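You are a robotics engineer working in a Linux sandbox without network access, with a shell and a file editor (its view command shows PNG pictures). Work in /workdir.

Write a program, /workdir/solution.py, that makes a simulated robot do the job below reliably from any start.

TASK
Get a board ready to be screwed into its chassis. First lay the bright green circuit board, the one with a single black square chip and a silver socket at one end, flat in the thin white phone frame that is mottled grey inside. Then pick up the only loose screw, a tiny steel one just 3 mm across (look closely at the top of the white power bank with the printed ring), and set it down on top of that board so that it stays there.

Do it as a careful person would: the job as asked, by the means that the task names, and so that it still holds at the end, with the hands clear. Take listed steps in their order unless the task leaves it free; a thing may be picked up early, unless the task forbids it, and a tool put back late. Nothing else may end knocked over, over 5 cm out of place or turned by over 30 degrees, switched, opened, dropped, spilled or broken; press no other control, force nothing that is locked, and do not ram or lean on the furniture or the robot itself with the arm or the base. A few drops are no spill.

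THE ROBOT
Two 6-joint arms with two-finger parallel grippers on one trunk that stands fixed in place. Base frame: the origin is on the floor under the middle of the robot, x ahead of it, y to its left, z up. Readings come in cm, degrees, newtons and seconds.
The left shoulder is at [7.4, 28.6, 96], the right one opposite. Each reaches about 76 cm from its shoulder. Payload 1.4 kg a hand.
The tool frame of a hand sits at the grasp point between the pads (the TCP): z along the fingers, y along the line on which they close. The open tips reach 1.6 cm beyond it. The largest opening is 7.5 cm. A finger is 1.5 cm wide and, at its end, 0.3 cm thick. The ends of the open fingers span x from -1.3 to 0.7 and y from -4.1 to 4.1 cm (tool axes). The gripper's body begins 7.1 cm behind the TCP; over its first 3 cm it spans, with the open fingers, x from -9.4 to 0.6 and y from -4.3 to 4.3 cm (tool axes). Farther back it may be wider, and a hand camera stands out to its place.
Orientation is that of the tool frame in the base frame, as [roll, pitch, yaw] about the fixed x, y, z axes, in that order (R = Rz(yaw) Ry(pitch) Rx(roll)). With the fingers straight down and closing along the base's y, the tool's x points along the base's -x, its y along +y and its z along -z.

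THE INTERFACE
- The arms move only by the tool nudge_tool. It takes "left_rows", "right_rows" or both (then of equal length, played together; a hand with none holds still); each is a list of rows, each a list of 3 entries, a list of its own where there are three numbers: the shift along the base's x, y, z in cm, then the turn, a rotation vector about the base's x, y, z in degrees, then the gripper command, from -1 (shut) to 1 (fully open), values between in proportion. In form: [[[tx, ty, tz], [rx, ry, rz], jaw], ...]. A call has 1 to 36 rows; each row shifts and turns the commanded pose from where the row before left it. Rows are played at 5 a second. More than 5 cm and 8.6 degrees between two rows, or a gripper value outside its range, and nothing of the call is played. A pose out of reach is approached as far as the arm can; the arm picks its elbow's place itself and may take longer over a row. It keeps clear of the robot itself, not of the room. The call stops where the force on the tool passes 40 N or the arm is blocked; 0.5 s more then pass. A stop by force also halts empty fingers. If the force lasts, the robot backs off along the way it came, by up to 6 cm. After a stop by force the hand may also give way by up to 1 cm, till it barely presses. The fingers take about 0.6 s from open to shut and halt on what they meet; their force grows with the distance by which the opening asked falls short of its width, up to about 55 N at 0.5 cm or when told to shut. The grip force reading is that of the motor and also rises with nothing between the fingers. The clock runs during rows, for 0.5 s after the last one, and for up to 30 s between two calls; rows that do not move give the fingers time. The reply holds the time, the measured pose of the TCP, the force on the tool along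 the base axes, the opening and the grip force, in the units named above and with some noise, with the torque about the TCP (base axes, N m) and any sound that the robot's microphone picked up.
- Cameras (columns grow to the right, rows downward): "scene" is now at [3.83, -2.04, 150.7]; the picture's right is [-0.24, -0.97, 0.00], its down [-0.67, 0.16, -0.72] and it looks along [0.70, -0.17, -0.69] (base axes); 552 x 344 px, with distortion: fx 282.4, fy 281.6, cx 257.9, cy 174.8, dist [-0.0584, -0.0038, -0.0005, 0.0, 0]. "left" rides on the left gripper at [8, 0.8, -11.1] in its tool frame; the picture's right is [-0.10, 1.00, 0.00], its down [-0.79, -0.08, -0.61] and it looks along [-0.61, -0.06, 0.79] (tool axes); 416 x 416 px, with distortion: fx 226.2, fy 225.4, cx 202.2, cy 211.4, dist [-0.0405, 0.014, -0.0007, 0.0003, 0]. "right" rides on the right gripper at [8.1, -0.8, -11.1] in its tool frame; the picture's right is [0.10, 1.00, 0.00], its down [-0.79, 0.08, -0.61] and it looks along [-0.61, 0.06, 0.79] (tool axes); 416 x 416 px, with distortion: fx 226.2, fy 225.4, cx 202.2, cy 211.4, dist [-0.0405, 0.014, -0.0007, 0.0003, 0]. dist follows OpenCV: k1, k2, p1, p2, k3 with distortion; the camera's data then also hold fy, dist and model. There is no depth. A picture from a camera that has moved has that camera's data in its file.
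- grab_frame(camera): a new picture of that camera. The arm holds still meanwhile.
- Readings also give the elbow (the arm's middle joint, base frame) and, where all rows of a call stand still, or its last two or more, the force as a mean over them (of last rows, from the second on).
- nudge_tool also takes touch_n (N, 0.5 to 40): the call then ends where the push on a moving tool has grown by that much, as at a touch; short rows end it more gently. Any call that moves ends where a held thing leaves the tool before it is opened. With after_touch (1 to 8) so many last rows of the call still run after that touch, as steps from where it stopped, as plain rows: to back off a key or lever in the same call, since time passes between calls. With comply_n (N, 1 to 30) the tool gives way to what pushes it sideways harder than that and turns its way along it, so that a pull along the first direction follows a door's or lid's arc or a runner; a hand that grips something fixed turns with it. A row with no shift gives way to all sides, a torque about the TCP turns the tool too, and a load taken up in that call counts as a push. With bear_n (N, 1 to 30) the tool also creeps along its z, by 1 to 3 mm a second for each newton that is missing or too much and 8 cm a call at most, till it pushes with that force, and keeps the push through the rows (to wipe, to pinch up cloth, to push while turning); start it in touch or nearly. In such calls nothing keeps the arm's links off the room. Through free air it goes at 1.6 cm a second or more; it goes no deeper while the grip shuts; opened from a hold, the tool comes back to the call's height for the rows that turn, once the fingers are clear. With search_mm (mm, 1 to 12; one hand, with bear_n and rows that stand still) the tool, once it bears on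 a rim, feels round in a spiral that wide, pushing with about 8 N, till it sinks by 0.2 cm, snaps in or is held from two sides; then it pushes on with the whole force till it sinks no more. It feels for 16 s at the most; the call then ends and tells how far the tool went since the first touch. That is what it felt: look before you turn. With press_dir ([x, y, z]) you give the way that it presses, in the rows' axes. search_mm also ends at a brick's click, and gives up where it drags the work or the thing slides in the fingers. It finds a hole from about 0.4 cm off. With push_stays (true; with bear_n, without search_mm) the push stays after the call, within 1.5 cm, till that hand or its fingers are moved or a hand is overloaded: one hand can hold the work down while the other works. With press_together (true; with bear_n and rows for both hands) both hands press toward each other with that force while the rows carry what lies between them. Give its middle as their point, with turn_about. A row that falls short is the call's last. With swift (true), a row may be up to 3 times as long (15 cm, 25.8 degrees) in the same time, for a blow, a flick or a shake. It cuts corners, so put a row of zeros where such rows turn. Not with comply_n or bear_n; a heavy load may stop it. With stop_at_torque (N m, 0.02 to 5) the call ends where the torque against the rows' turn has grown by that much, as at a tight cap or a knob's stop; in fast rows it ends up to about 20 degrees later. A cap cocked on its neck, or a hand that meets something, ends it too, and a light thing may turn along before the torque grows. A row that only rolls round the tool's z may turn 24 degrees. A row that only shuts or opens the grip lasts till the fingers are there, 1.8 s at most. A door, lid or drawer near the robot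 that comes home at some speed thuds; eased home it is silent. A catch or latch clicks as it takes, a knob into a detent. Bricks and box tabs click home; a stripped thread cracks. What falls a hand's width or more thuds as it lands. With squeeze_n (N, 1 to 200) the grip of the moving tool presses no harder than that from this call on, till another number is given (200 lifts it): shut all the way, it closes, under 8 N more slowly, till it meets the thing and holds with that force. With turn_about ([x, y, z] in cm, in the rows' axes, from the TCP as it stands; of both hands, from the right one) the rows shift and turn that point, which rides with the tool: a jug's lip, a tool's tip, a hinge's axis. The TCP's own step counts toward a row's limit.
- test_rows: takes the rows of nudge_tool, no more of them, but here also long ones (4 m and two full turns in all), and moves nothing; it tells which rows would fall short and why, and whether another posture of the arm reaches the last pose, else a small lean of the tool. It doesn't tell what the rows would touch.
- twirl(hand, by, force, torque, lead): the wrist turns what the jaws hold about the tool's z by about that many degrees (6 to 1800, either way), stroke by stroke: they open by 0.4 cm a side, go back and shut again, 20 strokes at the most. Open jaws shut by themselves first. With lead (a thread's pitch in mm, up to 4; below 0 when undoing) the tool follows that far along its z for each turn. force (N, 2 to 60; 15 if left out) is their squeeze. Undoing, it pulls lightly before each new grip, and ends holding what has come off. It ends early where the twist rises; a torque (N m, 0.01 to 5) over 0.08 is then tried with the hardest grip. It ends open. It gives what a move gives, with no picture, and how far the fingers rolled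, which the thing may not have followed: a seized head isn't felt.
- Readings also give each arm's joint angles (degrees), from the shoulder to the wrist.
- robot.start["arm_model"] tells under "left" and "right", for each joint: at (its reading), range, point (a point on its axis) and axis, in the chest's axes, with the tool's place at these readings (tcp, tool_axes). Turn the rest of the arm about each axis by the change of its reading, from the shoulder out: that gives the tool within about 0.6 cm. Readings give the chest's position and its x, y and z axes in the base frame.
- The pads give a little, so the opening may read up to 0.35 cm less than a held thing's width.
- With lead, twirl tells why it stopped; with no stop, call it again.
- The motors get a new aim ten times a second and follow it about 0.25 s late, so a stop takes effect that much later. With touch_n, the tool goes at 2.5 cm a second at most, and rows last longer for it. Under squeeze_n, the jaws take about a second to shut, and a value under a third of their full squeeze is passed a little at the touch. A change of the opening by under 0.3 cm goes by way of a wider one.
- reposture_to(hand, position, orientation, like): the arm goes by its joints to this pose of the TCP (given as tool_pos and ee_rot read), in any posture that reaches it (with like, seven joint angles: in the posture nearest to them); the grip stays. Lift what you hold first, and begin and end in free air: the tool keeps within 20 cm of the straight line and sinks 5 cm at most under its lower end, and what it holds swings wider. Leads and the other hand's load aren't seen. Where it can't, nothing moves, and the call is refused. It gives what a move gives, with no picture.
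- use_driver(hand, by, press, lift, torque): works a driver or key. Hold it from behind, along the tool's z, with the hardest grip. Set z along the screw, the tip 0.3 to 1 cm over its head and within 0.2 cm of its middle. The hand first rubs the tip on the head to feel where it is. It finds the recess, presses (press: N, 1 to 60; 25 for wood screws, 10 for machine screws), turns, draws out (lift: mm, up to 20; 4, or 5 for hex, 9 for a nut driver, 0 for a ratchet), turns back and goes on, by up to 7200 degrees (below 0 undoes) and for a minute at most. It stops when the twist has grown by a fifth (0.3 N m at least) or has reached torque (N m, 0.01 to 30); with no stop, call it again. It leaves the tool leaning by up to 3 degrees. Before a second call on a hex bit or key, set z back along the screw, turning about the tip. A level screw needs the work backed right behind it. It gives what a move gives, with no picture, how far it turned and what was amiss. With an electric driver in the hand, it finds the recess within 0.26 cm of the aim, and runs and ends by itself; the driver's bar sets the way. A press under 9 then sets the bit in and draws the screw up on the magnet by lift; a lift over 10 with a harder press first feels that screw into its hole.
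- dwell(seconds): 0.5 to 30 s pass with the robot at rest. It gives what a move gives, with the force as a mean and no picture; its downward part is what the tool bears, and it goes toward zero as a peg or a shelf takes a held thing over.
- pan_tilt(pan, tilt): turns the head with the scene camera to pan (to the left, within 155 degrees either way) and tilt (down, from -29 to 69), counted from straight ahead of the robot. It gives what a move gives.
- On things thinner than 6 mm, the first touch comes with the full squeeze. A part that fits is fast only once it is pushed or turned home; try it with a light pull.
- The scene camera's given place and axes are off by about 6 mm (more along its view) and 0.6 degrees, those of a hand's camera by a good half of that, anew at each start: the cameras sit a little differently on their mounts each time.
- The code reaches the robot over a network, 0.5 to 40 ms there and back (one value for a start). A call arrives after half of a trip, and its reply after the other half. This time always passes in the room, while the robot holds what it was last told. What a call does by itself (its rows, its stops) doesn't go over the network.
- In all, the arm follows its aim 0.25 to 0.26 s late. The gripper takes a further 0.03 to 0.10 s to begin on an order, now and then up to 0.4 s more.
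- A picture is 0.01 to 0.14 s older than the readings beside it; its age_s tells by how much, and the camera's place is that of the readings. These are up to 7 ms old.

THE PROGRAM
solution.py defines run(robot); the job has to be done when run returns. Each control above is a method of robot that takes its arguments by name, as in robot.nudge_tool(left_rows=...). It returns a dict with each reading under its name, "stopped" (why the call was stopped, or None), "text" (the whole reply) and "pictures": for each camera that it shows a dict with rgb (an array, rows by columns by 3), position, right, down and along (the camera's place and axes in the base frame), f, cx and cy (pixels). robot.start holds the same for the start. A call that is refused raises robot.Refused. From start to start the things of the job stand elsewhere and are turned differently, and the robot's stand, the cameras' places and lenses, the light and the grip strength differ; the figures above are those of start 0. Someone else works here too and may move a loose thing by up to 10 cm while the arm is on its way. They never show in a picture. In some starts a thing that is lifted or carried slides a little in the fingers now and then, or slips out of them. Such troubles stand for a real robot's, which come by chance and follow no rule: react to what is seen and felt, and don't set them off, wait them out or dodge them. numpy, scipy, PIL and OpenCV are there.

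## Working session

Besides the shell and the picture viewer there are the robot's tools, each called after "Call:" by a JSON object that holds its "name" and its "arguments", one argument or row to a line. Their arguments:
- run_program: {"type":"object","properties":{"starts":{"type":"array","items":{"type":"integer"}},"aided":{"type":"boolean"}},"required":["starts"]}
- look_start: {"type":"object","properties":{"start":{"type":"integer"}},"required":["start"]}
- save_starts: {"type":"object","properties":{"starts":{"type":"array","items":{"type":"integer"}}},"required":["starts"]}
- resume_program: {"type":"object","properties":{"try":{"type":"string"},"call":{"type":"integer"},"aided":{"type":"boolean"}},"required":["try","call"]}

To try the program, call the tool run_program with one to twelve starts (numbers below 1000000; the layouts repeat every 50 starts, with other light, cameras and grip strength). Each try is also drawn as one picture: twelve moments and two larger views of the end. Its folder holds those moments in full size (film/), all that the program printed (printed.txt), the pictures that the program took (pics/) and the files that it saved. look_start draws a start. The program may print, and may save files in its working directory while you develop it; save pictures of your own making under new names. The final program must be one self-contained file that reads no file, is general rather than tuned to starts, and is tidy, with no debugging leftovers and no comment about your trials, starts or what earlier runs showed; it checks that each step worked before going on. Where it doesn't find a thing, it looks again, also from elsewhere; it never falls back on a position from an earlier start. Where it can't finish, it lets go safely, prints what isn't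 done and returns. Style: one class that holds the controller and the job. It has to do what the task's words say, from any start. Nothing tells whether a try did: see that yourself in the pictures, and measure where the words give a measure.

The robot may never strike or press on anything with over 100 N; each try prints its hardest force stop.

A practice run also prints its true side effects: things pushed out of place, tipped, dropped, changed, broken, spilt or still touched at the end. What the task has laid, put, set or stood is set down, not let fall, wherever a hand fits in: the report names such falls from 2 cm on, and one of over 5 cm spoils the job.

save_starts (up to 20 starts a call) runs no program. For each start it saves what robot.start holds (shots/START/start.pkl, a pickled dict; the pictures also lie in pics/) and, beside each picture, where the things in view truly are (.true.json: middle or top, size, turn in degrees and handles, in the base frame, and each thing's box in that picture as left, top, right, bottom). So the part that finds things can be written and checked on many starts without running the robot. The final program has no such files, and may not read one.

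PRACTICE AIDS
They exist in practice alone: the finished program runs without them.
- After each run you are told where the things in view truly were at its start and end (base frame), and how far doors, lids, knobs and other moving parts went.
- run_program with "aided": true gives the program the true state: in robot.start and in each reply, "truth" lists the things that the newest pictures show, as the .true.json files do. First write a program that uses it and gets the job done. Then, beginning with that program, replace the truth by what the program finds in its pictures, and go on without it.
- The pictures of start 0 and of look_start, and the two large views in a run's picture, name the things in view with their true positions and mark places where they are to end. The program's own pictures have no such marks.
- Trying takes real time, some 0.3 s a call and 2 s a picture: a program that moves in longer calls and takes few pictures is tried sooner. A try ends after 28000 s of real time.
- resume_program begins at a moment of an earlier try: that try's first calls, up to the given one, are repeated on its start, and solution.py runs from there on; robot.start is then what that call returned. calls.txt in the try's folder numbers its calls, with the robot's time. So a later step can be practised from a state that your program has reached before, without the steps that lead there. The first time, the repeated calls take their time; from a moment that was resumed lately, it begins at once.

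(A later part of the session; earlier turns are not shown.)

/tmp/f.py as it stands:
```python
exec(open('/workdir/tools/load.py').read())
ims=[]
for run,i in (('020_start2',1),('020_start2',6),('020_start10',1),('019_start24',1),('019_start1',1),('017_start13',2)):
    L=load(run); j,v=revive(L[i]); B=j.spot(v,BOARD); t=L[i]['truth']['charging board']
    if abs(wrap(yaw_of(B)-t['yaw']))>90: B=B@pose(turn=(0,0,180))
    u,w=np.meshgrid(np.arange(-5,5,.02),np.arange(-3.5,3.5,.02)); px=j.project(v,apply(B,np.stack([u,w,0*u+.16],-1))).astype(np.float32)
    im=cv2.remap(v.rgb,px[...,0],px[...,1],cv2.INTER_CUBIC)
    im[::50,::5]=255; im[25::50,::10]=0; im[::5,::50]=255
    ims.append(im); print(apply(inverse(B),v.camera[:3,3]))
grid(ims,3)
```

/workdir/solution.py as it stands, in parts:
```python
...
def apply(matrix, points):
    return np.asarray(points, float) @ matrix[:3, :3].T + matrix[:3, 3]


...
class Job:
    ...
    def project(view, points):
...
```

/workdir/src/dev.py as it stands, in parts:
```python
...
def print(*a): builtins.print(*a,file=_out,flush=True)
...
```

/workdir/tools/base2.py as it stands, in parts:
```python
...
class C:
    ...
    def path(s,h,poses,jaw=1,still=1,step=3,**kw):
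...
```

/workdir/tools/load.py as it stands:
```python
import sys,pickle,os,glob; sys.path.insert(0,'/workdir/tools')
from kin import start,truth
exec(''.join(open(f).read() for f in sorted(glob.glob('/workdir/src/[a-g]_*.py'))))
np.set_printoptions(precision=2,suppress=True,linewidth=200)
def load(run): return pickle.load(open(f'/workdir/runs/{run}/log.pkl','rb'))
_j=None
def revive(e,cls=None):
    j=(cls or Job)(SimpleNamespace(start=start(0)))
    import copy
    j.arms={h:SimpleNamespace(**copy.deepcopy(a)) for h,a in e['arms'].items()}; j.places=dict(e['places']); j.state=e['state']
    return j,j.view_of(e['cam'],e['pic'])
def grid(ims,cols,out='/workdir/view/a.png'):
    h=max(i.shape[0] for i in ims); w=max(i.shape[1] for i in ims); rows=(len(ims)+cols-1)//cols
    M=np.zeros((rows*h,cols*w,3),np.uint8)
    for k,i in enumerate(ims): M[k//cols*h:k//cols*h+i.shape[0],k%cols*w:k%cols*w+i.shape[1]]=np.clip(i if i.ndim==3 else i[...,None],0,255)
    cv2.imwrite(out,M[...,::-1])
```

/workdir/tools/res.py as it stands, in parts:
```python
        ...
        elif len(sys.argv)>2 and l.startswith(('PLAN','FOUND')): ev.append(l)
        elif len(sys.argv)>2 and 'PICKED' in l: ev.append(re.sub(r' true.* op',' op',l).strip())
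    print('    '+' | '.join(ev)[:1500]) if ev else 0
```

```bash
cd /workdir && ls runs/033_start10 && ls runs | sed 's/_start.*//' | uniq -c | tr '\n' ' ' && echo && python3 - <<'EOF'
import pickle,glob
L=pickle.load(open('/workdir/runs/033_start29/log.pkl','rb'))
for e in L:
    if 'tiny loose screw' in e['truth']: print(e['truth']['tiny loose screw']); break
print(L[-1]['truth'].get('tiny loose screw'))
print({h:a['shut_reading'] for h,a in L[-1]['arms'].items()})
EOF
grep -v "trace\|poised\|TEXT \['stops" runs/033_start29/out.txt | awk '/^PLAN/{f=1} f' | grep "jaw\|PICKED\|landed\|screw\[\|TEXT\|PLAN" | sed 's/board\[[^ ]* [^ ]* [^ ]*//; s/lag.*\] F/F/' | cut -c1-170 | head -64; ls /tmp/t*.py
```

```text
calls.txt
film
film.png
log.pkl
out.txt
pics
printed.txt
solution.py
      1 003       1 004       2 005       1 006       4 007       4 008       1 009       1 010       1 011       2 012       1 013       2 014       3 015       4 016       6 017       1 018       2 019       2 020       6 021       8 022       8 023       8 024       6 025       5 026       4 027       8 028      10 029       6 030      10 031       1 032      12 033 
{'name': 'tiny loose screw', 'centre': [52.9, 11.9, 77.9], 'size': [0.3, 0.3, 0.3], 'yaw': -90.0, 'tilt': 0, 'foot_top_z': [77.8, 78.1]}
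{'name': 'tiny loose screw', 'centre': [63.3, -10.0, 76.9], 'size': [0.3, 0.3, 0.3], 'yaw': 152.0, 'tilt': 116, 'foot_top_z': [76.7, 77.2]}
{'left': 0.0, 'right': 0.0}
PLAN left power bank ((-14, 6, 0), 0) 1.8s
    jaw 3.0 l true [52.58 10.1  86.22] F [-4.13, 2.07, -0.62] op 3.02 0.0  143.2
  look#12 left t=145  screw[52.9, 11.9, 77.9]/-90.0/0
  look#13 left t=155  screw[52.9, 11.9, 77.9]/-90.0/0
  look#14 left t=172  screw[52.9, 11.9, 77.9]/-90.0/0
    landed miss [ 0.14 -0.03  0.3 ] [-0.4 -0.4  0.1] l true [53.29 11.56 78.27] F [-1.5, 0.9, 2.2] op 3.02 0.1  172.5
    jaw 0.9 l true [53.36 11.72 78.24] F [1.32, -0.43, 1.79] op 0.9 0.2  174.8
    jaw 0.0 l true [53.3  11.66 78.23] F [0.84, -0.2, 1.71] op 0.0 43.6  176.2
    PICKED lean 16 l true [53.66 11.45 79.16] F [5.9, -1.7, -1.2] op 0.0 43.4  177.7
    landed miss [-0.07 -0.05  0.18] [0.2 0.4 0. ] l true [47.54 -4.91 76.35] F [-1.4, 0.7, 2.1] op 0.0 43.9  193.1
    jaw 0.7 l true [47.36 -5.15 76.36] F [1.31, -1.59, 1.39] op 0.61 0.1  194.2
    jaw 7.5 l true [48.07 -5.88 79.28] F [3.22, -2.8, -1.17] op 7.51 0.0  197.6
  look#20 left t=224  screw[53.4, 11.1, 77.9]/22.0/0
PLAN left power bank ((-14, 6, 0), 0) 2.0s
    jaw 3.0 l true [52.68 10.   86.32] F [-4.59, 1.48, -0.5] op 2.96 0.1  232.9
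  look#22 left t=235  screw[53.4, 11.1, 77.9]/22.0/0
  look#23 left t=251  screw[53.4, 11.1, 77.9]/22.0/0
  look#24 left t=265  screw[53.4, 11.1, 77.9]/22.0/0
    landed miss [-0.15  0.17  0.22] [ 0.8 -0.3 -0.1] l true [53.79 10.93 78.2 ] F [5.0, -2.1, 2.3] op 2.96 0.1  265.1
    jaw 0.9 l true [53.82 10.98 78.16] F [1.27, -0.47, 1.65] op 0.81 0.3  267.5
    jaw 0.0 l true [54.02 10.92 78.17] F [4.26, -1.8, 1.37] op 0.09 3.6  268.6
    jaw 0.7 l true [54.48 10.84 79.36] F [4.15, -1.97, -1.03] op 0.78 0.1  271.4
    jaw 7.5 l true [55.28 10.46 82.17] F [3.83, -1.52, -1.29] op 7.48 0.1  274.4
  look#29 left t=302  screw[54.1, 11.1, 77.9]/39.0/0
PLAN left power bank ((-14, 6, 0), 0) 2.5s
    jaw 3.0 l true [52.46  9.73 86.01] F [0.86, -0.53, 0.36] op 3.16 0.0  313.2
  look#31 left t=315  screw[54.1, 11.1, 77.9]/39.0/0
  look#32 left t=325  screw[54.1, 11.1, 77.9]/39.0/0
  look#33 left t=339  screw[54.1, 11.1, 77.9]/39.0/0
    landed miss [ 0.05 -0.06  0.14] [-1.4  0.4  0.2] l true [54.42 10.82 78.13] F [2.1, -1.8, 1.9] op 3.02 0.1  339.3
    jaw 0.9 l true [54.46 10.92 78.11] F [1.12, -0.43, 2.1] op 0.84 0.0  341.8
    jaw 0.0 l true [54.46 10.94 78.1 ] F [-2.57, 0.92, 1.12] op 0.0 56.9  343.3
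    PICKED lean 18 l true [54.92 10.76 79.47] F [9.1, -2.7, -1.2] op 0.0 56.3  344.9
    landed miss [0.01 0.03 0.21] [-0.5  0.1  0.2] l true [47.52 -5.01 76.37] F [8.4, -7.3, 1.5] op 0.0 57.0  360.3
    jaw 0.7 l true [47.52 -5.   76.37] F [-0.06, 0.03, -0.25] op 0.61 0.0  361.9
    jaw 7.5 l true [48.25 -5.6  79.2 ] F [-0.74, 0.64, 0.12] op 7.51 0.0  367.1
PLAN right board ((2, 0, 0.16), 32) 2.1s
    jaw 3.0 r true [47.42 -5.76 83.86] F [-0.62, -0.47, 0.2] op 2.99 0.0  387.1
    landed miss [0.08 0.03 0.  ] [-0.4  0.4  0.1] r true [47.55 -3.98 76.08] F [1.7, 2.0, 2.1] op 2.99 0.0  408.1
    jaw 0.9 r true [47.54 -3.89 76.07] F [-3.13, -1.99, 1.71] op 1.04 0.0  411.2
    jaw 0.0 r true [47.49 -3.81 76.06] F [0.85, 0.7, 2.37] op 0.23 9.2  413.1
    PICKED lean 8 r true [48.72 -2.92 79.12] F [0.2, -0.5, -1.7] op 0.23 9.4  415.2
    landed miss [0.35 0.4  0.04] [ 0.3 -0.3  0.2] r true [63.08 -9.95 77.14] F [-10.0, -2.6, 1.8] op 0.23 9.6  431.4
    jaw 0.7 r true [63.1  -9.89 77.19] F [4.73, 1.99, 0.21] op 0.67 0.1  433.2
    jaw 7.5 r true [ 61.51 -20.58  84.21] F [1.62, 0.02, 0.17] op 7.45 0.0  446.3
  look#47 right t=471  screw[63.3, -10.0, 76.9]/152.0/116
  look#48 left t=483  screw[63.3, -10.0, 76.9]/152.0/116
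  look#49 left t=486  screw[63.3, -10.0, 76.9]/152.0/116
  look#50 left t=488  screw[63.3, -10.0, 76.9]/152.0/116
  look#51 left t=491  screw[63.3, -10.0, 76.9]/152.0/116
  look#52 left t=493  screw[63.3, -10.0, 76.9]/152.0/116
  look#53 left t=496  screw[63.3, -10.0, 76.9]/152.0/116
  look#71 right t=603  screw[63.3, -10.0, 76.9]/152.0/116
  look#72 left t=615  screw[63.3, -10.0, 76.9]/152.0/116
  look#73 left t=618  screw[63.3, -10.0, 76.9]/152.0/116
  look#74 left t=620  screw[63.3, -10.0, 76.9]/152.0/116
  look#75 left t=623  screw[63.3, -10.0, 76.9]/152.0/116
  look#76 left t=625  screw[63.3, -10.0, 76.9]/152.0/116
  look#77 left t=628  screw[63.3, -10.0, 76.9]/152.0/116
  look#95 right t=734  screw[63.3, -10.0, 76.9]/152.0/116
  look#96 left t=746  screw[63.3, -10.0, 76.9]/152.0/116
  look#97 left t=748  screw[63.3, -10.0, 76.9]/152.0/116
  look#98 left t=751  screw[63.3, -10.0, 76.9]/152.0/116
  look#99 left t=754  screw[63.3, -10.0, 76.9]/152.0/116
/tmp/t.py
/tmp/t1.py
/tmp/t2.py
/tmp/t3.py
/tmp/t4.py
/tmp/t5.py
/tmp/t6.py
/tmp/t7.py
/tmp/t8.py
```

```bash
cd /workdir && for f in t6 t7 t8; do echo "== $f"; cat /tmp/$f.py | cut -c1-220; done; for r in runs/02[1-9]_* runs/030_*; do echo "${r%%_start*} $(grep -h -A3 'self.land(hand, target, (0\.[12]' $r/solution.py | tr -s ' \n' ' ' | cut -c1-230)"; done | uniq | cut -c6-260
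```

```text
== t6
def tr(j):
    t=j.truth.get('tiny loose screw'); return t and (t['centre'],t['tilt'])
def body(j):
    j.get_ready(); j.survey(); h='left'; a=j.arms[h]
    rng=np.random.default_rng(int(j.places['board'][0,3]*100))
    j.find_screw()
    def refind():
        j.rise(h)
        P=j.screw.copy(); P[2]=77.8
        if distance_outside(BANK,j.places['power bank'],P)<0:
            j.travel(h,resting_pose(P+[2,0,3],0,30)); j.screw=P; j.support=BANK
            try: j.sight_screw(j.look(h)); 
            except RuntimeError: pass
            t=tr(j)
            if t and t[0][2]>77.7 and np.linalg.norm((np.array(t[0])-j.screw-off)[:2])<0.7: return t
        j.travel(h,j.viewpoint(h,P)); j.look(h); t=tr(j)
        if not t: j.park(h); j.look('scene'); t=tr(j)
        if not t or t[0][2]<75: raise ValueError('lost %s'%(t,))
        j.screw=np.r_[np.array(t[0][:2])-off[:2],77.8 if t[0][2]>77.7 else 76]; j.support=BANK if t[0][2]>77.7 else None
        return t
    j.look(h); t=tr(j); off=np.array(t[0])-j.screw
    V=[(6,1),(6,0),(18,1),(30,1),(18,0),(38,1),(30,0),(38,0)]; k=rng.integers(2)
    order=V[:2]*2+V[2:4]+V[:6]+V
    for lean,gentle in order:
      try:
        S=j.screw.copy(); lean0=lean
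        while lean<47 and j.strain(h,resting_pose(S,j.bearing(h,S),lean),3)>2: lean+=2
        if lean>46: raise ValueError('far')
        yaw=j.bearing(h,S); loc=None
        def sight(touching=False):
            nonlocal S,loc
            v=j.look(h); S=j.sight_screw(v,touching)
            if touching:
                low=apply(v.hand,TIP_CORNERS)[:,2].min(); loc=np.r_[apply(inverse(v.hand),np.r_[S[:2],low+.15])[:2],low-S[2]]
            return resting_pose(S,yaw,lean)
        j.set_jaw(h,3,squeeze_n=200)
        T=j.approach(h,resting_pose(S,yaw,lean),(3,),sight); t0=tr(j) or t
        j.land(h,T,(0.2,0.4),0.8,lambda:sight(True)); R=[]; sup=j.support and 'bank' or 'wood'; idx=len(j.log)-1
        g=lambda:R.append((j.state['left_opening'],j.state['left_finger_force']))
        j.set_jaw(h,0.9); g()
        if gentle:
            for o in (.24,.16,.08):
                j.set_jaw(h,o); g()
                if R[-1][1]>4: break
        else: j.set_jaw(h,0,squeeze_n=8); g()
        slip=''; l2=None
        try:
            a.load=SCREW; j.rise(h); g()
            P=apply(j.places['power bank'],(0,0,1.8))+[rng.uniform(-1.3,1.3),rng.uniform(5.3,6.8),0]; l2=lean+int(rng.choice([0,20,40])); l2=min(l2,46)
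            while j.strain(h,resting_pose(P,j.bearing(h,P),l2),3)>2 and l2<46: l2+=2
            T=resting_pose(P,j.bearing(h,P),l2); j.travel(h,raised(T,2))
            j.land(h,T,(1,1),0.8); g()
        except RuntimeError as e: slip='SLIP '+str(e)[-90:-40]
        w=j.where(h)[:3,3]; j.set_jaw(h,1.7); a.load=None; j.lift(h,3); j.screw=np.r_[w[:2],77.8]
        head='CYCLE %s lean %d g%d loc %s t%s #%d'%(sup,lean,gentle,loc,t0[1],idx),R,slip,'put',l2
        try: t=refind()
        except ValueError as e: print(*head,'LOST',e); break
        d=np.array(t[0])-off
        print(*head,'plan %.1f moved %.1f off %.1f tilt %s'%(np.linalg.norm((w-S)[:2]),np.linalg.norm((np.array(t[0])-t0[0])[:2]),np.linalg.norm((d-w)[:2]),t[1]))
      except RuntimeError as e: print('TROUBLE',e); a.load=None; j.set_jaw(h,3); t=refind()
    j.withdraw()
def run(robot): guarded(robot,body)
== t7
def body(j):
    j.get_ready(); j.survey(); h='right' if j.places['power bank'][1,3]<12.5 else 'left'; a=j.arms[h]
    rng=np.random.default_rng(int(j.places['board'][0,3]*100))
    G=lambda:'%.2f/%.0f'%(j.state[h+'_opening'],j.state[h+'_finger_force'])
    for o in (.24,.2,.17,.14,.11):
        R=[]
        for k in range(4):
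            j.set_jaw(h,.9,squeeze_n=200); j.set_jaw(h,o); R.append(G())
        print('AIR',h,o,*R)
    j.set_jaw(h,7.5); j.find_screw(); j.inspect(h,BANK)
    for n in range(18):
      try:
        lean=[6,18,30,38][n%4]; S=j.screw.copy()
        while lean<47 and j.strain(h,resting_pose(S,j.bearing(h,S),lean),3)>2: lean+=2
        yaw=j.bearing(h,S); loc=None; dx=-rng.uniform(-.15,.25)
        def sight(touching=False):
            nonlocal S,loc
            v=j.look(h); S=j.sight_screw(v,touching)
            if touching:
                low=apply(v.hand,TIP_CORNERS)[:,2].min(); loc=np.r_[apply(inverse(v.hand),np.r_[S[:2],low+.15])[:2],low-S[2]]
            return resting_pose(S,yaw,lean)@pose((dx,0,0))
        j.set_jaw(h,3)
        T=j.approach(h,resting_pose(S,yaw,lean),(3,),sight)
        j.land(h,T,(0.25,0.4),0.8,lambda:sight(True)); R=[]; idx=len(j.log)-1; z0=j.reading(h)
        for press in (0,.7,.7):
            j.set_jaw(h,.9)
            if press: j.play(h,[j.swung(h,a.aim,-press)],speed=2.5)
            j.set_jaw(h,.21); R.append(G()+'(%.2f %.2f %.2f)'%tuple(apply(inverse(z0),j.reading(h)[:3,3])))
        held=j.state[h+'_finger_force']>2.5
        j.look(h)
        if held and n>=7:
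            a.load=SCREW; j.rise(h); R.append('up '+G()); j.look(h)
            P=apply(j.places['power bank'],(0,0,1.8))+[rng.uniform(-1.3,1.3),rng.uniform(5.3,6.8) if h=='left' else rng.uniform(-1.8,-.8),0]; l2=min(lean+int(rng.choice([0,20,40])),46)
            while j.strain(h,resting_pose(P,j.bearing(h,P),l2),3)>2 and l2<46: l2+=2
            T=resting_pose(P,j.bearing(h,P),l2); j.travel(h,raised(T,2)); j.land(h,T,(1,1),0.8); R.append('put %d '%l2+G())
            j.screw=np.r_[j.where(h)[:2,3],77.8]; a.load=None
        else: j.play(h,[j.swung(h,a.aim,1.4)],speed=2.5)
        j.set_jaw(h,1.7); j.lift(h,3); t=j.truth.get('tiny loose screw')
        print('CYCLE',h[0],'lean',lean,'loc',loc,'#%d'%idx,*R,t and t['tilt'])
      except RuntimeError as e:
        print('TROUBLE',e); a.load=None; j.rise(h); j.set_jaw(h,3); j.find_screw(); j.inspect(h,BANK)
        if j.support is not BANK: break
    j.withdraw()
def run(robot): guarded(robot,body)
== t8
class Dev2(Dev):
    def confirm_frame(s,v):
        try: super().confirm_frame(v)
        except RuntimeError as e:
            print('IGNORED',e)
def body(j):
    j.get_ready(); j.park('left'); j.park('right')
    j.run()
    h='right'; j.travel(h,hand_pose((45,-25,90))); j.say(h,'before')
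    j.play(h,[pose((40,0,0))@j.arms[h].aim],rest=3); j.say(h,'after out of reach'); print(j.state['text'][:200])
    j.travel(h,hand_pose((45,-25,90))); j.say(h,'back'); j.park(h); j.say(h,'parked')
def run(robot): guarded(robot,lambda j:(j.run(),rest(j)),Dev2)
def rest(j):
    h='right'; j.travel(h,hand_pose((45,-25,90))); j.say(h,'before')
    j.play(h,[pose((40,0,0))@j.arms[h].aim],rest=3); j.say(h,'after out of reach'); print(j.state['text'][:200])
    j.travel(h,hand_pose((45,-25,90))); j.say(h,'back'); j.park(h); j.say(h,'parked')
021 
022 
023 
024 
025 
026 
027 
028  self.land(hand, target, (0.2, 0.5), 0.8, lambda: sight(True)) self.set_jaw(hand, 0.9) self.grasp(hand, SCREW) self.look(hand) 
029  self.land(hand, target, (0.2, 0.5), 0.8, lambda: sight(True)) self.set_jaw(hand, 0.9) self.grasp(hand, SCREW) self.look(hand) 
030  self.land(hand, target, (0.2, 0.5), 0.8, lambda: sight(True)) self.set_jaw(hand, 0.9) self.grasp(hand, SCREW) self.look(hand) 
```

```bash
cd /workdir && grep -l CYCLE runs/*/out.txt | sed 's/_start.*//' | uniq -c; grep -h "^CYCLE" runs/02[67]_*/out.txt | sed 's/np.float64//g; s/([-0-9. ]*)//g' | cut -c7-130 | head -50; grep -h "^AIR" runs/027_*/out.txt | head -10
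```

```text
      5 runs/026
      4 runs/027
      7 runs/029
      5 runs/030
lean 10 loc [ 0.46 -0.17  0.33] mode 0 [(0.25, 9.8), (0.25, 10.2), (0.25, 10.0), (0.25, 9.2), (0.25, 9.9)] look 5 None put l
lean 20 loc [0.46 0.07 0.11] mode 1 [(0.19, 28.6), (0.19, 28.9), (0.19, 29.6), (0.19, 28.9), (0.19, 29.3)] look 9 None put l
lean 30 loc [0.4  0.03 0.13] mode 0 [(0.25, 10.9), (0.25, 11.2), (0.25, 10.6), (0.25, 11.0), (0.25, 11.2)] look 13 None put 
lean 14 loc [ 0.37 -0.15  0.18] mode 1 [(0.0, 19.0), (0.0, 19.3), (0.0, 18.7), (0.0, 18.8), (0.0, 19.1)] look 17 None put le
lean 14 loc [0.66 0.03 0.2 ] mode 0 [(0.25, 12.5), (0.25, 12.2), (0.25, 12.1), (0.25, 12.5), (0.25, 11.8)] look 21 None put 
lean 20 loc [ 0.43 -0.28  0.11] mode 1 [(0.0, 41.5), (0.0, 41.2), (0.0, 41.5), (0.0, 41.4), (0.0, 41.4)] look 25 None put le
lean 10 loc [ 0.29 -0.12  0.28] mode 0 [(0.0, 45.8), (0.0, 45.3), (0.0, 45.9), (0.0, 45.4), (0.0, 45.3)] look 5 None put lea
lean 20 loc [0.43 0.01 0.07] mode 1 [(0.25, 11.5), (0.25, 11.3), (0.25, 11.2), (0.25, 11.9), (0.25, 11.3)] look 9 None put l
lean 30 loc [0.41 0.01 0.1 ] mode 0 [(0.28, 6.9), (0.28, 7.2), (0.28, 6.8), (0.25, 6.4)] look -1 None put lean -1
lean 0 loc [ 0.07 -0.13  0.43] mode 1 [(0.25, 9.9), (0.25, 10.0), (0.25, 10.0), (0.25, 9.5), (0.25, 9.7)] look 19 None put l
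lean 10 loc [0.63 0.   0.22] mode 0 [(0.25, 9.3), (0.25, 9.1), (0.28, 5.9), (0.28, 6.3), (0.28, 6.1)] look 23 ([44.2, 20.0, 
lean 20 loc [ 0.47 -0.12  0.13] mode 1 [(0.25, 10.5), (0.25, 11.0), (0.25, 10.5), (0.25, 10.7), (0.25, 9.9)] look 27 None pu
lean 30 loc [ 0.37 -0.13  0.11] mode 0 [(0.07, 8.1), (0.07, 8.6), (0.07, 8.2), (0.07, 7.9), (0.07, 7.6)] look 31 None put le
lean 10 loc [0.29 0.16 0.19] mode 0 [(0.27, 8.2), (0.27, 8.4), (0.27, 8.1), (0.27, 8.1), (0.27, 7.7)] look 5 None put lean 1
lean 20 loc [ 0.42 -0.02  0.12] mode 1 [(0.25, 10.4), (0.25, 10.8), (0.25, 10.4), (0.25, 10.4), (0.25, 10.9)] look 9 None pu
lean 20 loc [ 0.43 -0.08  0.1 ] mode 1 [(0.0, 0.1), (0.0, 0.0), (0.0, 0.1), (0.0, 0.1), (0.0, 0.0)] look 8 None put lean 30
lean 10 loc [ 0.16 -0.03  0.19] mode 0 [(0.08, 5.9), (0.08, 6.7), (0.08, 6.3), (0.08, 6.4), (0.08, 6.0)] look 6 None put lea
lean 20 loc [0.73 0.06 0.24] mode 1 [(0.0, 0.0), (0.0, 0.0), (0.0, 0.1), (0.0, 0.0), (0.0, 0.1)] look 10 None put lean 30
lean 30 loc [ 0.36 -0.09  0.22] mode 0 [(0.01, 22.7), (0.01, 23.4), (0.01, 22.7), (0.01, 23.2), (0.01, 22.8)] look 15 None p
lean 0 loc [-0.    0.1   0.38] mode 1 [(0.0, 51.3), (0.0, 51.4), (0.0, 51.7), (0.0, 51.2), (0.0, 52.2)] look 20 None put lea
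lean 10 loc [0.38 0.02 0.36] mode 0 [(0.08, 4.9), (0.08, 4.8), (0.08, 5.0), (0.08, 4.6), (0.08, 4.5)] look 25 None put lean 
lean 20 loc [ 0.42 -0.01  0.13] mode 1 [(0.24, 11.9), (0.24, 11.5), (0.24, 11.0), (0.24, 11.1), (0.24, 11.3)] look 30 None p
lean 30 loc [ 0.31 -0.02  0.17] mode 0 [(0.22, 11.0), (0.22, 11.1), (0.22, 11.0), (0.22, 11.3), (0.22, 11.4)] look 35 None p
lean 8 loc [ 0.02 -0.13  0.2 ] mode 0 [(0.29, 7.4), (0.29, 6.4), (0.29, 6.6)] Fz 4 dt 1.6 moved 1.4 off 0.3 tilt 0
lean 16 loc [ 0.08 -0.1   0.23] mode 1 [(0.0, 51.9), (0.0, 52.4), (0.0, 52.0), (0.0, 52.9)] Fz 3 dt 2.5 moved 0.2 off 0.4 ti
lean 24 loc [ 0.36 -0.04  0.11] mode 2 [(0.42, 0.0), (0.17, 56.2), (0.17, 56.3), (0.17, 56.2)] Fz 3 dt 2.7 moved 0.8 off 0.3
lean 8 loc [ 0.18 -0.07  0.38] mode 3 [(0.0, 43.1), (0.0, 43.7), (0.0, 43.0)] Fz 2 dt 3.8 moved 2.6 off 2.6 tilt 90
lean 8 loc [ 0.37 -0.07  0.21] mode 0 [(0.0, 41.5), (0.0, 42.5), (0.0, 42.3)] Fz 2 dt 1.3 moved 0.6 off 1.5 tilt 0
lean 16 loc [ 0.2  -0.    0.13] mode 1 [(0.0, 51.9), (0.0, 52.2), (0.0, 52.4), (0.0, 52.4)] Fz 1 dt 2.5 moved 2.6 off 0.4 ti
lean 24 loc [0.55 0.04 0.15] mode 2 [(0.38, 0.2), (0.0, 58.8), (0.0, 58.2), (0.0, 58.1)] Fz 3 dt 2.5 moved 1.2 off 0.5 tilt 
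lean 8 loc [0.02 0.03 0.22] mode 3 [(0.0, 58.5), (0.0, 58.6), (0.0, 58.3)] Fz 1 dt 3.6 moved 0.4 off 0.4 tilt 0
lean 16 loc [0.43 0.13 0.12] mode 0 [(0.0, 48.2), (0.0, 48.4), (0.0, 48.5)] Fz 3 dt 1.4 moved 2.1 off 0.3 tilt 0
lean 24 loc [0.54 0.05 0.11] mode 1 [(0.28, 6.2), (0.28, 5.9), (0.28, 6.6), (0.28, 5.9)] Fz 2 dt 3.0 moved 3.3 off 0.6 tilt 
lean 8 loc [0.3  0.07 0.12] mode 2 [(0.45, 0.2), (0.17, 58.9), (0.17, 59.1), (0.17, 58.6)] Fz 2 dt 2.7 moved 3.6 off 0.3 til
lean 16 loc [ 0.05 -0.03  0.13] mode 3 [(0.0, 45.5), (0.0, 45.6), (0.0, 45.4)] Fz 3 dt 3.7 moved 0.8 off 1.4 tilt 116
lean 8 loc [ 0.   -0.05  0.5 ] mode 0 [(0.0, 29.7), (0.0, 29.7), (0.0, 29.5)] Fz 3 dt 1.3 moved 0.7 off 7.6 tilt 0
lean 16 loc [0.1  0.01 0.48] mode 1 [(0.0, 58.5), (0.0, 58.6), (0.0, 58.5), (0.0, 58.8)] Fz 2 dt 2.5 moved 4.6 off 0.1 tilt 
lean 24 loc [ 0.13 -0.    0.14] mode 2 [(0.43, 0.0), (0.0, 45.8), (0.0, 45.7), (0.0, 44.9)] Fz 3 dt 2.7 moved 0.4 off 1.1 ti
lean 8 loc [ 0.15 -0.02  0.38] mode 3 [(0.0, 55.2), (0.0, 55.5), (0.0, 55.8)] Fz 2 dt 4.0 moved 0.7 off 0.2 tilt 0
lean 16 loc [ 0.59 -0.16  0.14] mode 0 [(0.26, 7.4), (0.26, 7.4), (0.26, 7.2)] Fz 1 dt 2.0 moved 1.4 off 0.5 tilt 0
lean 24 loc [ 0.05 -0.08  0.13] mode 1 [(0.0, 45.0), (0.0, 45.3), (0.0, 45.2), (0.0, 44.7)] Fz 2 dt 2.5 moved 0.4 off 1.6 ti
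lean 8 loc [0.38 0.16 0.36] mode 2 [(0.48, 0.0), (0.17, 59.4), (0.17, 59.3), (0.17, 59.2)] Fz 2 dt 2.3 moved 0.4 off 0.4 til
lean 16 loc [0.36 0.19 0.14] mode 3 [(0.0, 58.2), (0.0, 58.8), (0.0, 58.1)] Fz 2 dt 4.6 moved 3.8 off 0.4 tilt 0
lean 24 loc [ 0.3  -0.02  0.1 ] mode 0 [(0.0, 48.1), (0.0, 48.6), (0.0, 48.1)] Fz 4 dt 1.4 moved 1.4 off 0.2 tilt 0
lean 8 loc [0.21 0.12 0.4 ] mode 1 [(0.0, 58.4), (0.0, 58.3), (0.0, 58.5), (0.0, 58.7)] Fz 3 dt 2.7 moved 3.6 off 0.3 tilt 0
lean 16 loc [0.31 0.08 0.15] mode 2 [(0.36, 0.1), (0.0, 45.1), (0.0, 44.6), (0.0, 45.7)] Fz 3 dt 2.7 moved 0.6 off 2.0 tilt 
lean 24 loc [0.45 0.07 0.13] mode 3 [(0.0, 58.4), (0.0, 58.4), (0.0, 58.8)] Fz 3 dt 3.8 moved 0.5 off 0.4 tilt 0
lean 8 loc [ 0.04 -0.05  0.36] mode 0 [(0.0, 52.0), (0.0, 52.1), (0.0, 51.8)] Fz 2 dt 1.6 moved 2.0 off 0.4 tilt 0
lean 16 loc [ 0.27 -0.01  0.3 ] mode 1 [(0.0, 43.2), (0.0, 42.7), (0.0, 42.5), (0.0, 42.6)] Fz 1 dt 2.5 moved 1.5 off 0.3 ti
lean 24 loc [ 0.36 -0.04  0.16] mode 2 [(0.38, 0.0), (0.0, 51.8), (0.0, 52.0), (0.0, 51.9)] Fz 2 dt 2.5 moved 3.1 off 0.3 ti
```

```bash
cd /workdir && grep -h "^CYCLE" runs/029_*/out.txt | grep " g1" | sed 's/np.float64//g; s/loc \[[^]]*\]//; s/[][]//g; s/, /\//g;s/)\/(/ /g' | cut -c7-135 | head -22; echo; grep -h "^AIR" runs/030_*/out.txt | head -5;  grep -h "^CYCLE" runs/030_*/out.txt | sed 's/([-0-9. ]*)//g; s/#[0-9]* //' | cut -c7-110 | head -36
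```

```text
bank lean 6 g1  t0 #7 (0.88/0.2 0.25/5.0 0.25/5.1 0.25/5.1)  put 26 LOST lost None
bank lean 6 g1  t0 #7 (0.97/0.1 0.22/0.1 0.22/0.0 0.0/57.3 0.0/58.3 0.0/58.0)  put 26 plan 3.5 moved 3.5 off 0.2 tilt 0
bank lean 6 g1  t0 #14 (0.9/0.1 0.29/4.6 0.29/4.7 0.29/4.8)  put 46 LOST lost None
bank lean 6 g1  t0 #6 (0.88/0.0 0.28/5.5 0.28/5.2 0.26/5.3)  put 26 LOST lost None
bank lean 6 g1  t0 #6 (0.83/0.1 0.29/0.9 0.29/0.9 0.0/44.3 0.0/44.3 0.0/44.2)  put 6 plan 3.4 moved 0.4 off 3.2 tilt 0
bank lean 6 g1  t0 #13 (0.99/0.0 0.26/4.4 0.26/4.2 0.26/4.5)  put 26 plan 1.7 moved 1.8 off 0.3 tilt 0
bank lean 18 g1  t0 #21 (0.81/0.0 0.16/0.1 0.16/0.0 0.0/57.2 0.0/57.4 0.0/57.4)  put 38 plan 2.5 moved 2.4 off 0.2 tilt 0
bank lean 30 g1  t0 #25 (0.81/0.0 0.21/0.0 0.21/0.1 0.0/57.0 0.0/57.9 0.0/57.2)  put 30 plan 2.6 moved 2.6 off 0.4 tilt 0
bank lean 6 g1  t0 #29 (0.81/0.1 0.29/4.1 0.29/4.5 0.29/4.6)  put 6 plan 1.1 moved 0.9 off 0.4 tilt 0
bank lean 18 g1  t0 #36 (0.91/0.1 0.29/4.1 0.29/4.4 0.29/5.0)  put 18 plan 0.3 moved 0.7 off 0.6 tilt 0
bank lean 30 g1  t0 #40 (0.96/0.0 0.21/0.1 0.21/0.1 0.0/44.1 0.0/43.9 0.0/44.3)  put 46 LOST lost None
bank lean 6 g1  t0 #7 (0.89/0.0 0.19/0.7 0.19/0.3 0.16/57.0 0.19/57.1 0.19/57.1)  put 46 plan 3.6 moved 3.4 off 0.3 tilt 0
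bank lean 6 g1  t0 #7 (0.95/0.1 0.29/0.0 0.21/0.7 0.0/41.1 0.0/41.4 0.0/40.3)  put 6 plan 3.3 moved 0.4 off 2.4 tilt 0
bank lean 6 g1  t0 #14 (0.84/0.0 0.29/3.4 0.2/53.2 0.2/52.9 0.2/52.4)  put 26 plan 1.5 moved 1.6 off 0.8 tilt 0
bank lean 18 g1  t0 #21 (0.99/0.0 0.28/4.9 0.28/4.7 0.28/4.5)  put 38 plan 2.0 moved 1.7 off 0.8 tilt 0
bank lean 30 g1  t0 #25 (0.97/0.7 0.34/0.0 0.34/0.0 0.0/41.1 0.0/40.4 0.0/40.7)  put 30 LOST lost None

AIR left 0.24 0.33/0 0.30/0 0.25/0 0.25/0
AIR left 0.2 0.15/0 0.23/0 0.25/0 0.23/0
AIR left 0.17 0.25/0 0.25/0 0.17/0 0.12/0
AIR left 0.14 0.00/42 0.00/43 0.00/42 0.00/42
AIR left 0.11 0.00/42 0.00/42 0.00/42 0.00/42
l lean 6 loc [ 0.49 -0.07  0.36] 0.12/0 0.25/3 0.25/3 None
l lean 30 loc [ 0.61 -0.15  0.12] 0.25/0 0.15/0 0.25/1 None
l lean 6 loc [ 0.28 -0.11  0.37] 0.29/6 0.18/0 0.18/0 None
l lean 18 loc [0.44 0.05 0.11] 0.25/8 0.29/5 0.25/9 None
l lean 38 loc [ 0.62 -0.03  0.08] 0.29/0 0.14/0 0.18/0 None
l lean 6 loc [0.66 0.03 0.42] 0.25/7 0.29/6 0.29/6 None
l lean 18 loc [ 0.63 -0.13  0.15] 0.29/0 0.18/1 0.25/2 None
l lean 38 loc [0.49 0.1  0.1 ] 0.22/0 0.25/1 0.18/1 None
l lean 18 loc [ 0.17 -0.04  0.15] 0.11/0 0.29/1 0.32/2 None
l lean 30 loc [0.52 0.15 0.15] 0.29/4 0.25/8 0.29/6 up 0.29/6 put 30 0.29/6 None
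l lean 38 loc [0.57 0.13 0.04] 0.22/0 0.22/0 0.22/1 None
l lean 6 loc [ 0.11 -0.07  0.16] 0.29/6 0.29/5 0.29/5 up 0.29/6 put 6 0.29/6 None
l lean 18 loc [ 0.55 -0.08  0.02] 0.29/6 0.29/6 0.29/6 up 0.29/6 put 18 0.29/6 None
l lean 30 loc [ 0.65 -0.14  0.18] 0.29/6 0.29/7 0.32/2 None
l lean 6 loc [0.5  0.01 0.46] 0.29/6 0.29/6 0.29/6 up 0.29/5 put 46 0.29/6 None
l lean 18 loc [ 0.32 -0.06 -0.06] 0.32/1 0.25/2 0.32/2 None
l lean 6 loc [0.65 0.01 0.59] 0.13/0 0.18/1 0.31/2 116
l lean 18 loc [0.59 0.04 0.48] 0.18/0 0.18/1 0.29/1 None
l lean 30 loc [ 0.53 -0.04  0.42] 0.23/6 0.23/5 0.16/0 None
r lean 24 loc [ 0.6  -0.06  0.36] 0.30/0 0.19/1 0.16/1 0
r lean 24 loc [ 0.55 -0.07  0.37] 0.27/6 0.27/6 0.27/6 2
r lean 30 loc [ 0.6  -0.06  0.37] 0.30/0 0.19/0 0.11/0 0
r lean 38 loc [ 0.67 -0.04  0.34] 0.27/6 0.30/0 0.16/0 0
r lean 26 loc [ 0.31 -0.06  0.43] 0.24/0 0.16/0 0.19/0 0
r lean 26 loc [ 0.57 -0.04  0.38] 0.19/0 0.19/0 0.14/0 0
r lean 30 loc [ 0.46 -0.03  0.34] 0.16/0 0.22/0 0.30/0 0
r lean 38 loc [ 0.49 -0.14  0.3 ] 0.16/0 0.22/0 0.24/0 0
r lean 26 loc [ 0.65 -0.16  0.39] 0.22/0 0.27/0 0.27/0 0
r lean 26 loc [ 0.82 -0.17  0.48] 0.11/0 0.30/0 0.19/0 0
r lean 30 loc [0.79 0.03 0.38] 0.11/0 0.19/1 0.30/0 0
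r lean 38 loc [0.7  0.1  0.39] 0.19/0 0.14/0 0.30/0 0
r lean 26 loc [ 0.71 -0.03  0.45] 0.19/0 0.19/0 0.30/0 0
r lean 26 loc [ 0.65 -0.09  0.4 ] 0.27/5 0.22/0 0.27/0 0
r lean 30 loc [ 0.82 -0.04  0.39] 0.22/0 0.27/0 0.14/0 0
r lean 38 loc [0.67 0.01 0.41] 0.14/0 0.16/0 0.19/0 0
l lean 18 loc [ 0.26 -0.06  0.5 ] 0.17/0 0.31/1 0.27/1 None
```

```bash
cd /workdir && cat > tools/puts.py <<'EOF'
import sys,glob,re,numpy as np
# puts.py runs..: per screw move: pick grip, put landings, board drag, tilt of the screw before and after
for run in sys.argv[1:]:
  for d in sorted(glob.glob(f'/workdir/runs/{run}_*'),key=lambda d:int(d.split('start')[1])):
    o=open(d+'/out.txt').read().splitlines(); idx=[i for i,l in enumerate(o) if l.startswith('PLAN')]+[len(o)]
    def B(ls): return [np.array(eval(m[1])) for m in (re.search(r' board(\[.*?\])',l) for l in ls) if m]
    def S(ls): return [int(m[1]) for m in (re.search(r' screw\[.*?\]/.*?/(\d+)',l) for l in ls) if m]
    for a,b in zip(idx,idx[1:]):
        p=[i for i in range(a,b) if 'PICKED' in o[i]]
        if not p or ' board (' not in o[a]: continue
        p=p[0]; r=[i for i in range(p,b) if 'jaw 0.7' in o[i]]
        if not r: continue
        r=r[0]; b0,b1=B(o[:r])[-1],(B(o[r:b]) or [None])[0]
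        print(d[14:],o[a].split()[1][0],'lean',o[p].split()[2],'->',o[a].split(')')[1][2:],'grip',*o[p].split(' op ')[1].split()[:2],'landings',sum(' down ' in l for l in o[p:r]),'drag',None if b1 is None else np.round(b1-b0,1)[:2],'tilt',S(o[:p])[-1:],S(o[r:b])[:1])
EOF
python3 tools/puts.py 028 031 032 033
```

```text
031_start0 r lean 8 -> 36 grip 0.25 6.0 landings 1 drag [0.3 0.1] tilt [116] []
031_start2 l lean 14 -> 34 grip 0.26 10.3 landings 2 drag [ 0.1 -0.3] tilt [0] [0]
031_start4 l lean 16 -> 44 grip 0.1 3.5 landings 2 drag [0. 0.] tilt [0] []
031_start7 r lean 14 -> 42 grip 0.1 3.7 landings 1 drag [-0.1  0.2] tilt [0] []
031_start11 l lean 18 -> 46 grip 0.26 10.3 landings 1 drag [0. 0.] tilt [0] []
031_start16 l lean 10 -> 38 grip 0.28 6.9 landings 1 drag [0. 0.] tilt [0] []
031_start21 l lean 8 -> 32 grip 0.25 10.3 landings 1 drag [-0.2 -0.6] tilt [0] [0]
031_start22 l lean 8 -> 26 grip 0.26 9.3 landings 1 drag [ 0.1 -0.1] tilt [0] []
031_start35 r lean 8 -> 20 grip 0.08 3.4 landings 1 drag [0.1 0.1] tilt [0] [0]
032_start15 r lean 8 -> 26 grip 0.23 10.6 landings 1 drag [0. 0.] tilt [0] []
033_start6 r lean 16 -> 44 grip 0.0 52.6 landings 2 drag [ 0.6 -0.3] tilt [0] []
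033_start9 l lean 14 -> 42 grip 0.0 52.0 landings 1 drag [0.1 0. ] tilt [0] []
033_start10 r lean 16 -> 44 grip 0.0 40.6 landings 2 drag [ 0.9 -0.5] tilt [0] []
033_start12 r lean 28 -> 32 grip 0.23 11.5 landings 1 drag [0.2 0. ] tilt [120] [0]
033_start13 r lean 8 -> 36 grip 0.0 28.4 landings 1 drag [ 0.  -0.1] tilt [0] [0]
033_start19 r lean 8 -> 34 grip 0.01 35.0 landings 2 drag [0.1 0. ] tilt [0] []
033_start24 r lean 8 -> 30 grip 0.0 42.2 landings 2 drag [0.1 0. ] tilt [0] []
033_start25 l lean 8 -> 22 grip 0.0 53.0 landings 2 drag [0.2 0. ] tilt [0] []
033_start27 l lean 12 -> 40 grip 0.0 49.9 landings 1 drag [0.2 0.1] tilt [0] [0]
033_start28 r lean 8 -> 18 grip 0.26 9.4 landings 1 drag [0. 0.] tilt [0] []
033_start29 r lean 8 -> 32 grip 0.23 9.4 landings 1 drag [0. 0.] tilt [0] [116]
033_start32 r lean 8 -> 34 grip 0.0 56.0 landings 2 drag [ 0.1 -0.1] tilt [0] []
```

```bash
cd /workdir && diff runs/031_start0/solution.py runs/033_start6/solution.py | grep '^[<>]' | cut -c1-150 | head -70; grep -h "PICKED" runs/031_*/out.txt | sed 's/ true.* op/ op/' | awk '{printf "%s%s:%s/%s ",$4,$3,$6,$7}'; echo; grep -h "PICKED" runs/03[23]_*/out.txt | sed 's/ true.* op/ op/' | awk '{printf "%s%s:%s/%s ",$4,$3,$6,$7}'
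```

```text
<         self.places = {}
>         self.places, self.doubted_places = {}, []
<         self.set_jaw(hand, 0, squeeze_n=thing.squeeze)
>         with suppress(RuntimeError):
>             self.set_jaw(hand, 0, squeeze_n=thing.squeeze)
<         if not self.holds(hand):
>         if self.state["stopped"] or not self.holds(hand):
>         if self.arms[hand].jaw < 1:
>             self.rise(hand)
>             self.set_jaw(hand, WIDEST_OPENING)
<         if self.arms[hand].jaw < 1:
<             self.set_jaw(hand, WIDEST_OPENING)
<                     if score > 0.6 and fit and fit.support > 0.78 and fit.strain < 15:
>                     if score > 0.6 and fit and fit.support > 0.78 and (fit.strain < 15 or thing is BOARD):
<         """The best fit of a thing's outline at or around a guess, or None."""
>         """The best fit of a thing's outline at or around a guess, facing the same way, or None."""
<         guesses = [guess] + [other @ pose(turn=(0, 0, 180 * round((yaw_of(guess) - yaw_of(other)) / 180)))
<                              for _, other in others
>         guesses = [guess] + [other for _, other in others
>         for fit in fits:
>             fit.pose = fit.pose @ pose(turn=(0, 0, 180 * (fit.pose[:3, 0] @ guess[:3, 0] < 0)))
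<     def held_board(self, hand, grip):
>     def held_board(self, view, grip):
<         view = self.look(hand)
<         require(self.holds(hand), "the board is no longer in the hand")
>         require(self.holds(view.name), "the board is no longer in the hand")
>     def confirm_frame(self, view):
>         """Make sure that the frame is still under the board, unless it has turned up there after such a doubt."""
>         place = self.places[FRAME.name]
>         fit = self.best_fit(view, FRAME, place, (1.5, 0.5), 0)
>         witnesses = self.doubted_places + ([fit.pose] if fit else [])
>         if all(np.linalg.norm((witness - place)[:2, 3]) > 2 for witness in witnesses):
>             self.doubted_places.append(place)
>             require(False, "the frame is no longer where it was")
> 
<         target, self.places[BOARD.name] = self.seating_pose(hand, self.held_board(hand, grip))
>         view = self.look(hand)
>         self.confirm_frame(view)
>         target, self.places[BOARD.name] = self.seating_pose(hand, self.held_board(view, grip))
l14:0.25/8.1 r8:0.25/6.0 l18:0.26/10.3 l10:0.28/6.9 l14:0.26/10.3 l8:0.25/10.3 l8:0.26/9.3 l8:0.07/8.5 r8:0.08/3.4 l16:0.1/3.5 l14:0.0/56.6 r14:0.1/3.7 
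l8:0.08/3.8 l8:0.0/54.4 r8:0.23/10.6 l10:0.09/3.3 r16:0.0/40.6 l16:0.0/55.4 r28:0.23/11.5 l8:0.06/5.9 r8:0.0/28.4 l8:0.07/6.3 r8:0.01/35.0 l8:0.09/4.3 r8:0.0/42.2 l8:0.0/53.0 l12:0.0/49.9 l8:0.0/37.9 r8:0.26/9.4 l16:0.0/43.4 l18:0.0/56.3 r8:0.23/9.4 l14:0.08/6.0 r8:0.0/56.0 l8:0.08/3.5 r16:0.0/52.6 l14:0.0/52.0 
```

```bash
cd /workdir && stat -c '%y %n' solution.py runs/033_*/film.png | cut -c12-19,36- | tr '\n' ' '; nproc; python3 - <<'EOF'
import sys; sys.path.insert(0,'tools')
from load import *
# the fingertips after each pick, and the screw before it
ims=[]
for d in sorted(glob.glob('/workdir/runs/033_*'),key=lambda d:int(d.split('start')[1])):
    r=d.split('/')[-1]; L=load(r); last=-9
    for i,e in enumerate(L[:60]):
        h=e['cam']
        if h!='scene' and e['arms'][h]['load'] is not None and e['arms'][h]['load'].name=='screw':
            if i>last+1:
                j,v=revive(e); p=j.project(v,apply(v.hand,[.2,0,0]))
                im=cv2.getRectSubPix(e['pic']['rgb'],(36,30),(float(p[0]),float(p[1]))); im=cv2.resize(255*(im/255.)**.7,None,fx=5,fy=5,interpolation=cv2.INTER_CUBIC)
                cv2.putText(im,'%s#%d %.2f'%(r[9:],i,e['state'][h+'_opening']),(2,12),0,.45,(255,255,0),1); ims.append(im)
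            last=i
grid(ims,8)
EOF
```

```text
21:50:43 solution.py 00:00:00 runs/033_start10/film.png 00:00:00 runs/033_start12/film.png 00:00:00 runs/033_start13/film.png 00:00:00 runs/033_start19/film.png 00:00:00 runs/033_start24/film.png 00:00:00 runs/033_start25/film.png 00:00:00 runs/033_start27/film.png 00:00:00 runs/033_start28/film.png 00:00:00 runs/033_start29/film.png 00:00:00 runs/033_start32/film.png 00:00:00 runs/033_start6/film.png 00:00:00 runs/033_start9/film.png 2
```

View /workdir/view/a.png

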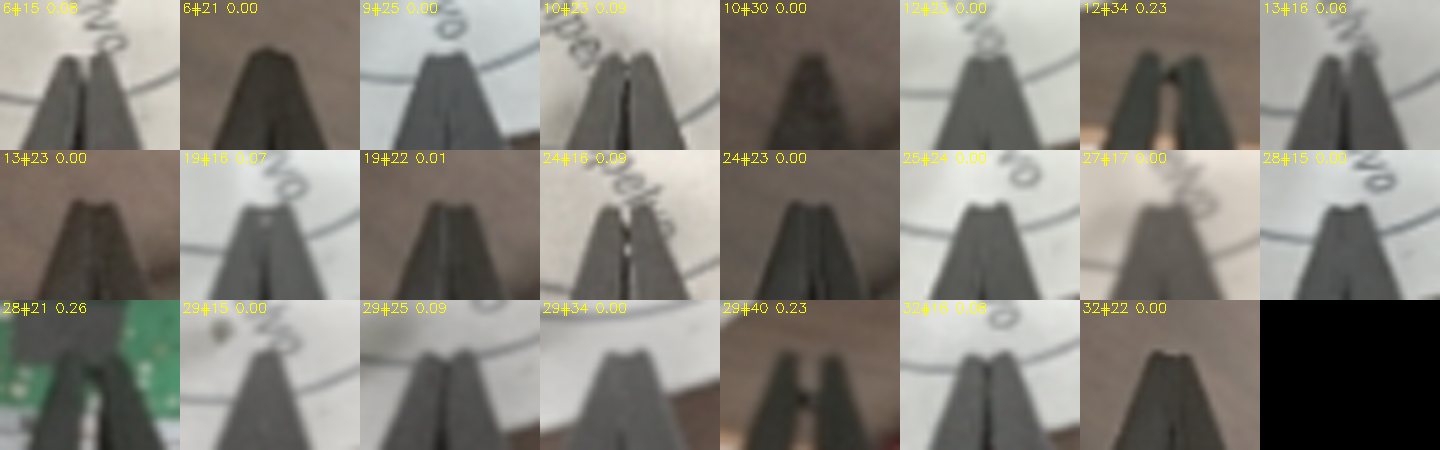

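```bash
cd /workdir && grep -v "trace\|poised\|TEXT \['stops" runs/033_start12/out.txt | awk '/^PLAN/{f=1} f' | sed 's/board\[[^ ]* [^ ]* [^ ]*//; s/lag.*\] F/F/; s/ q \[.*//' | cut -c1-150 | sed -n '14,42p'; grep -h "heard" runs/03[123]_*/out.txt | cut -c1-80 | sort | uniq -c; grep -v "TEXT \['stops so far: 1, the hardest at 40 N'\]" runs/033_start10/out.txt | grep -B4 -m1 "passed its" | sed 's/lag.*\] F/F/' | cut -c1-170
```

```text
  look#22 left t=208 
    spot power bank [53.09 10.18 76.  ] 85.1 err [-0.53 -2.54  0.    0.2 ]
    specks bank 18.5@[53.1 12. ] 5.7@[54.3 12.1] 5.6@[54.8 10.5]
    sighted miss [ 0.12  0.08 -0.18]
    landed miss [-0.13  0.13  0.14] [0.2 0.5 0.2] l true [53.09 12.08 78.11] F [0.3, -0.4, 2.1] op 2.99 0.1  207.7
    jaw 0.9 l true [53.09 12.15 78.08] F [2.55, -1.19, 1.69] op 0.87 0.1  210.0
    jaw 0.0 l true [53.17 12.19 78.13] F [4.85, -1.76, 2.21] op 0.0 54.7  211.3
  look#23 left t=213 
    spot power bank [53.08 10.03 76.  ] 85.4 err [-1.04 -3.03  0.    0.1 ]
    specks bank 5.6@[54.2  9.6] 4.6@[49.2  3. ] 3.5@[53.1  1.3]
    PICKED lean 16 l true [53.64 12.09 79.31] F [5.9, -1.6, -0.9] op 0.0 55.4  212.8
  look#24 left t=217 
    down l true [46.35 -3.83 76.45] F [-1.9, 2.2, 1.8] op 0.0 42.8  226.5
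    landed miss [ 0.16 -0.22  0.27] [-0.2 -0.4 -0.1] l true [46.35 -3.83 76.45] F [-1.9, 2.2, 1.8] op 0.0 42.8  226.5
    jaw 0.7 l true [46.14 -4.16 76.45] F [-0.15, -0.67, 1.7] op 0.61 0.0  227.9
    jaw 7.5 l true [47.09 -4.9  79.26] F [1.71, -1.68, -1.54] op 7.51 0.0  231.3
  look#25 right t=244 
    spot power bank [53.37  9.76 76.  ] 88.4 err [-2.77 -3.83  0.    0.4 ]
    specks wood 1.1@[40.3 -3.3] 1.1@[50.9 -1.7] 1.0@[50.8 -6.4]
  look#26 left t=254 
    spot power bank [53.4   9.87 76.  ] 85.2 err [-1.27 -4.17  0.    0.16]
  look#27 left t=256  screw[52.5, 2.9, 77.9]/157.0/120
    spot power bank [53.03 10.56 76.  ] 86.0 err [-2.34 -1.19  0.    0.28]
    specks bank 17.4@[52.2  3.6] 1.9@[52.4 12.6] 1.9@[51.   8.5]
FOUND [52.24  3.55 77.8 ] power bank
PLAN right board ((2, 0, 0.16), 32) 1.4s
  look#28 right t=272  screw[52.5, 2.9, 77.9]/157.0/120
    spot power bank [53.43  9.51 76.  ] 89.5 err [-2.72 -5.25  0.    0.5 ]
    jaw 3.0 r true [50.34  8.62 85.73] F [-2.87, -2.8, 0.19] op 3.02 0.2  276.2
      1     TEXT ['heard: thud', 'stops so far: 1, the hardest at 40 N']
    specks bank 15.7@[53.  16.5] 7.6@[55.1 15.6] 7.5@[55.2 19.9]
    sighted miss [-0.16  0.02 -0.23]
    landed miss [ 0.12 -0.01  0.25] [ 0.  -0.4 -0.1] l true [53.14 16.5  78.15] F [-5.4, 1.8, 0.4] op 2.99 0.0  145.6
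    jaw 0.9 l true [53.09 16.53 78.13] F [0.82, -0.25, 1.16] op 1.22 0.6  148.7
    TEXT ['stops so far: 1, the hardest at 40 N', 'stopped in row 1 (left hand): the force on the tool passed its limit at 40 N (the readings are from after the stop); th
```

```bash
cd /workdir && python3 - <<'EOF'
import sys,re; sys.path.insert(0,'tools')
from load import *
ims=[]
for d in sorted(glob.glob('/workdir/runs/030_*'),key=lambda d:int(d.split('start')[1])):
    r=d.split('/')[-1]; L=load(r)
    for l in open(d+'/out.txt'):
        if not l.startswith('CYCLE'): continue
        i=int(re.search(r'#(\d+)',l)[1])+1; e=L[i]; h=e['cam']; lean=int(l.split()[3]); x=float(re.search(r'\[ *(\S+)',l)[1]); F=re.findall(r'(\d\.\d\d)/(\d+)\(',l)
        if lean>30 or len(ims)>=50: continue
        j,v=revive(e); p=j.project(v,apply(v.hand,[.3,0,0]))
        im=cv2.getRectSubPix(e['pic']['rgb'],(28,26),(float(p[0]),float(p[1]))); im=cv2.resize(255*(im/255.)**.8,None,fx=5,fy=5,interpolation=cv2.INTER_CUBIC)
        cv2.putText(im,'%s%s L%d x%.2f'%(r[9:],h[0],lean,x),(2,11),0,.4,(200,0,0),1); cv2.putText(im,' '.join(a[2:]+'/'+b for a,b in F),(2,125),0,.42,(255,255,0),1); ims.append((lean,x,im))
grid([i[2] for i in sorted(ims,key=lambda t:(t[0]//8,t[1]))],10)
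EOF
```

```text
(no output)
```

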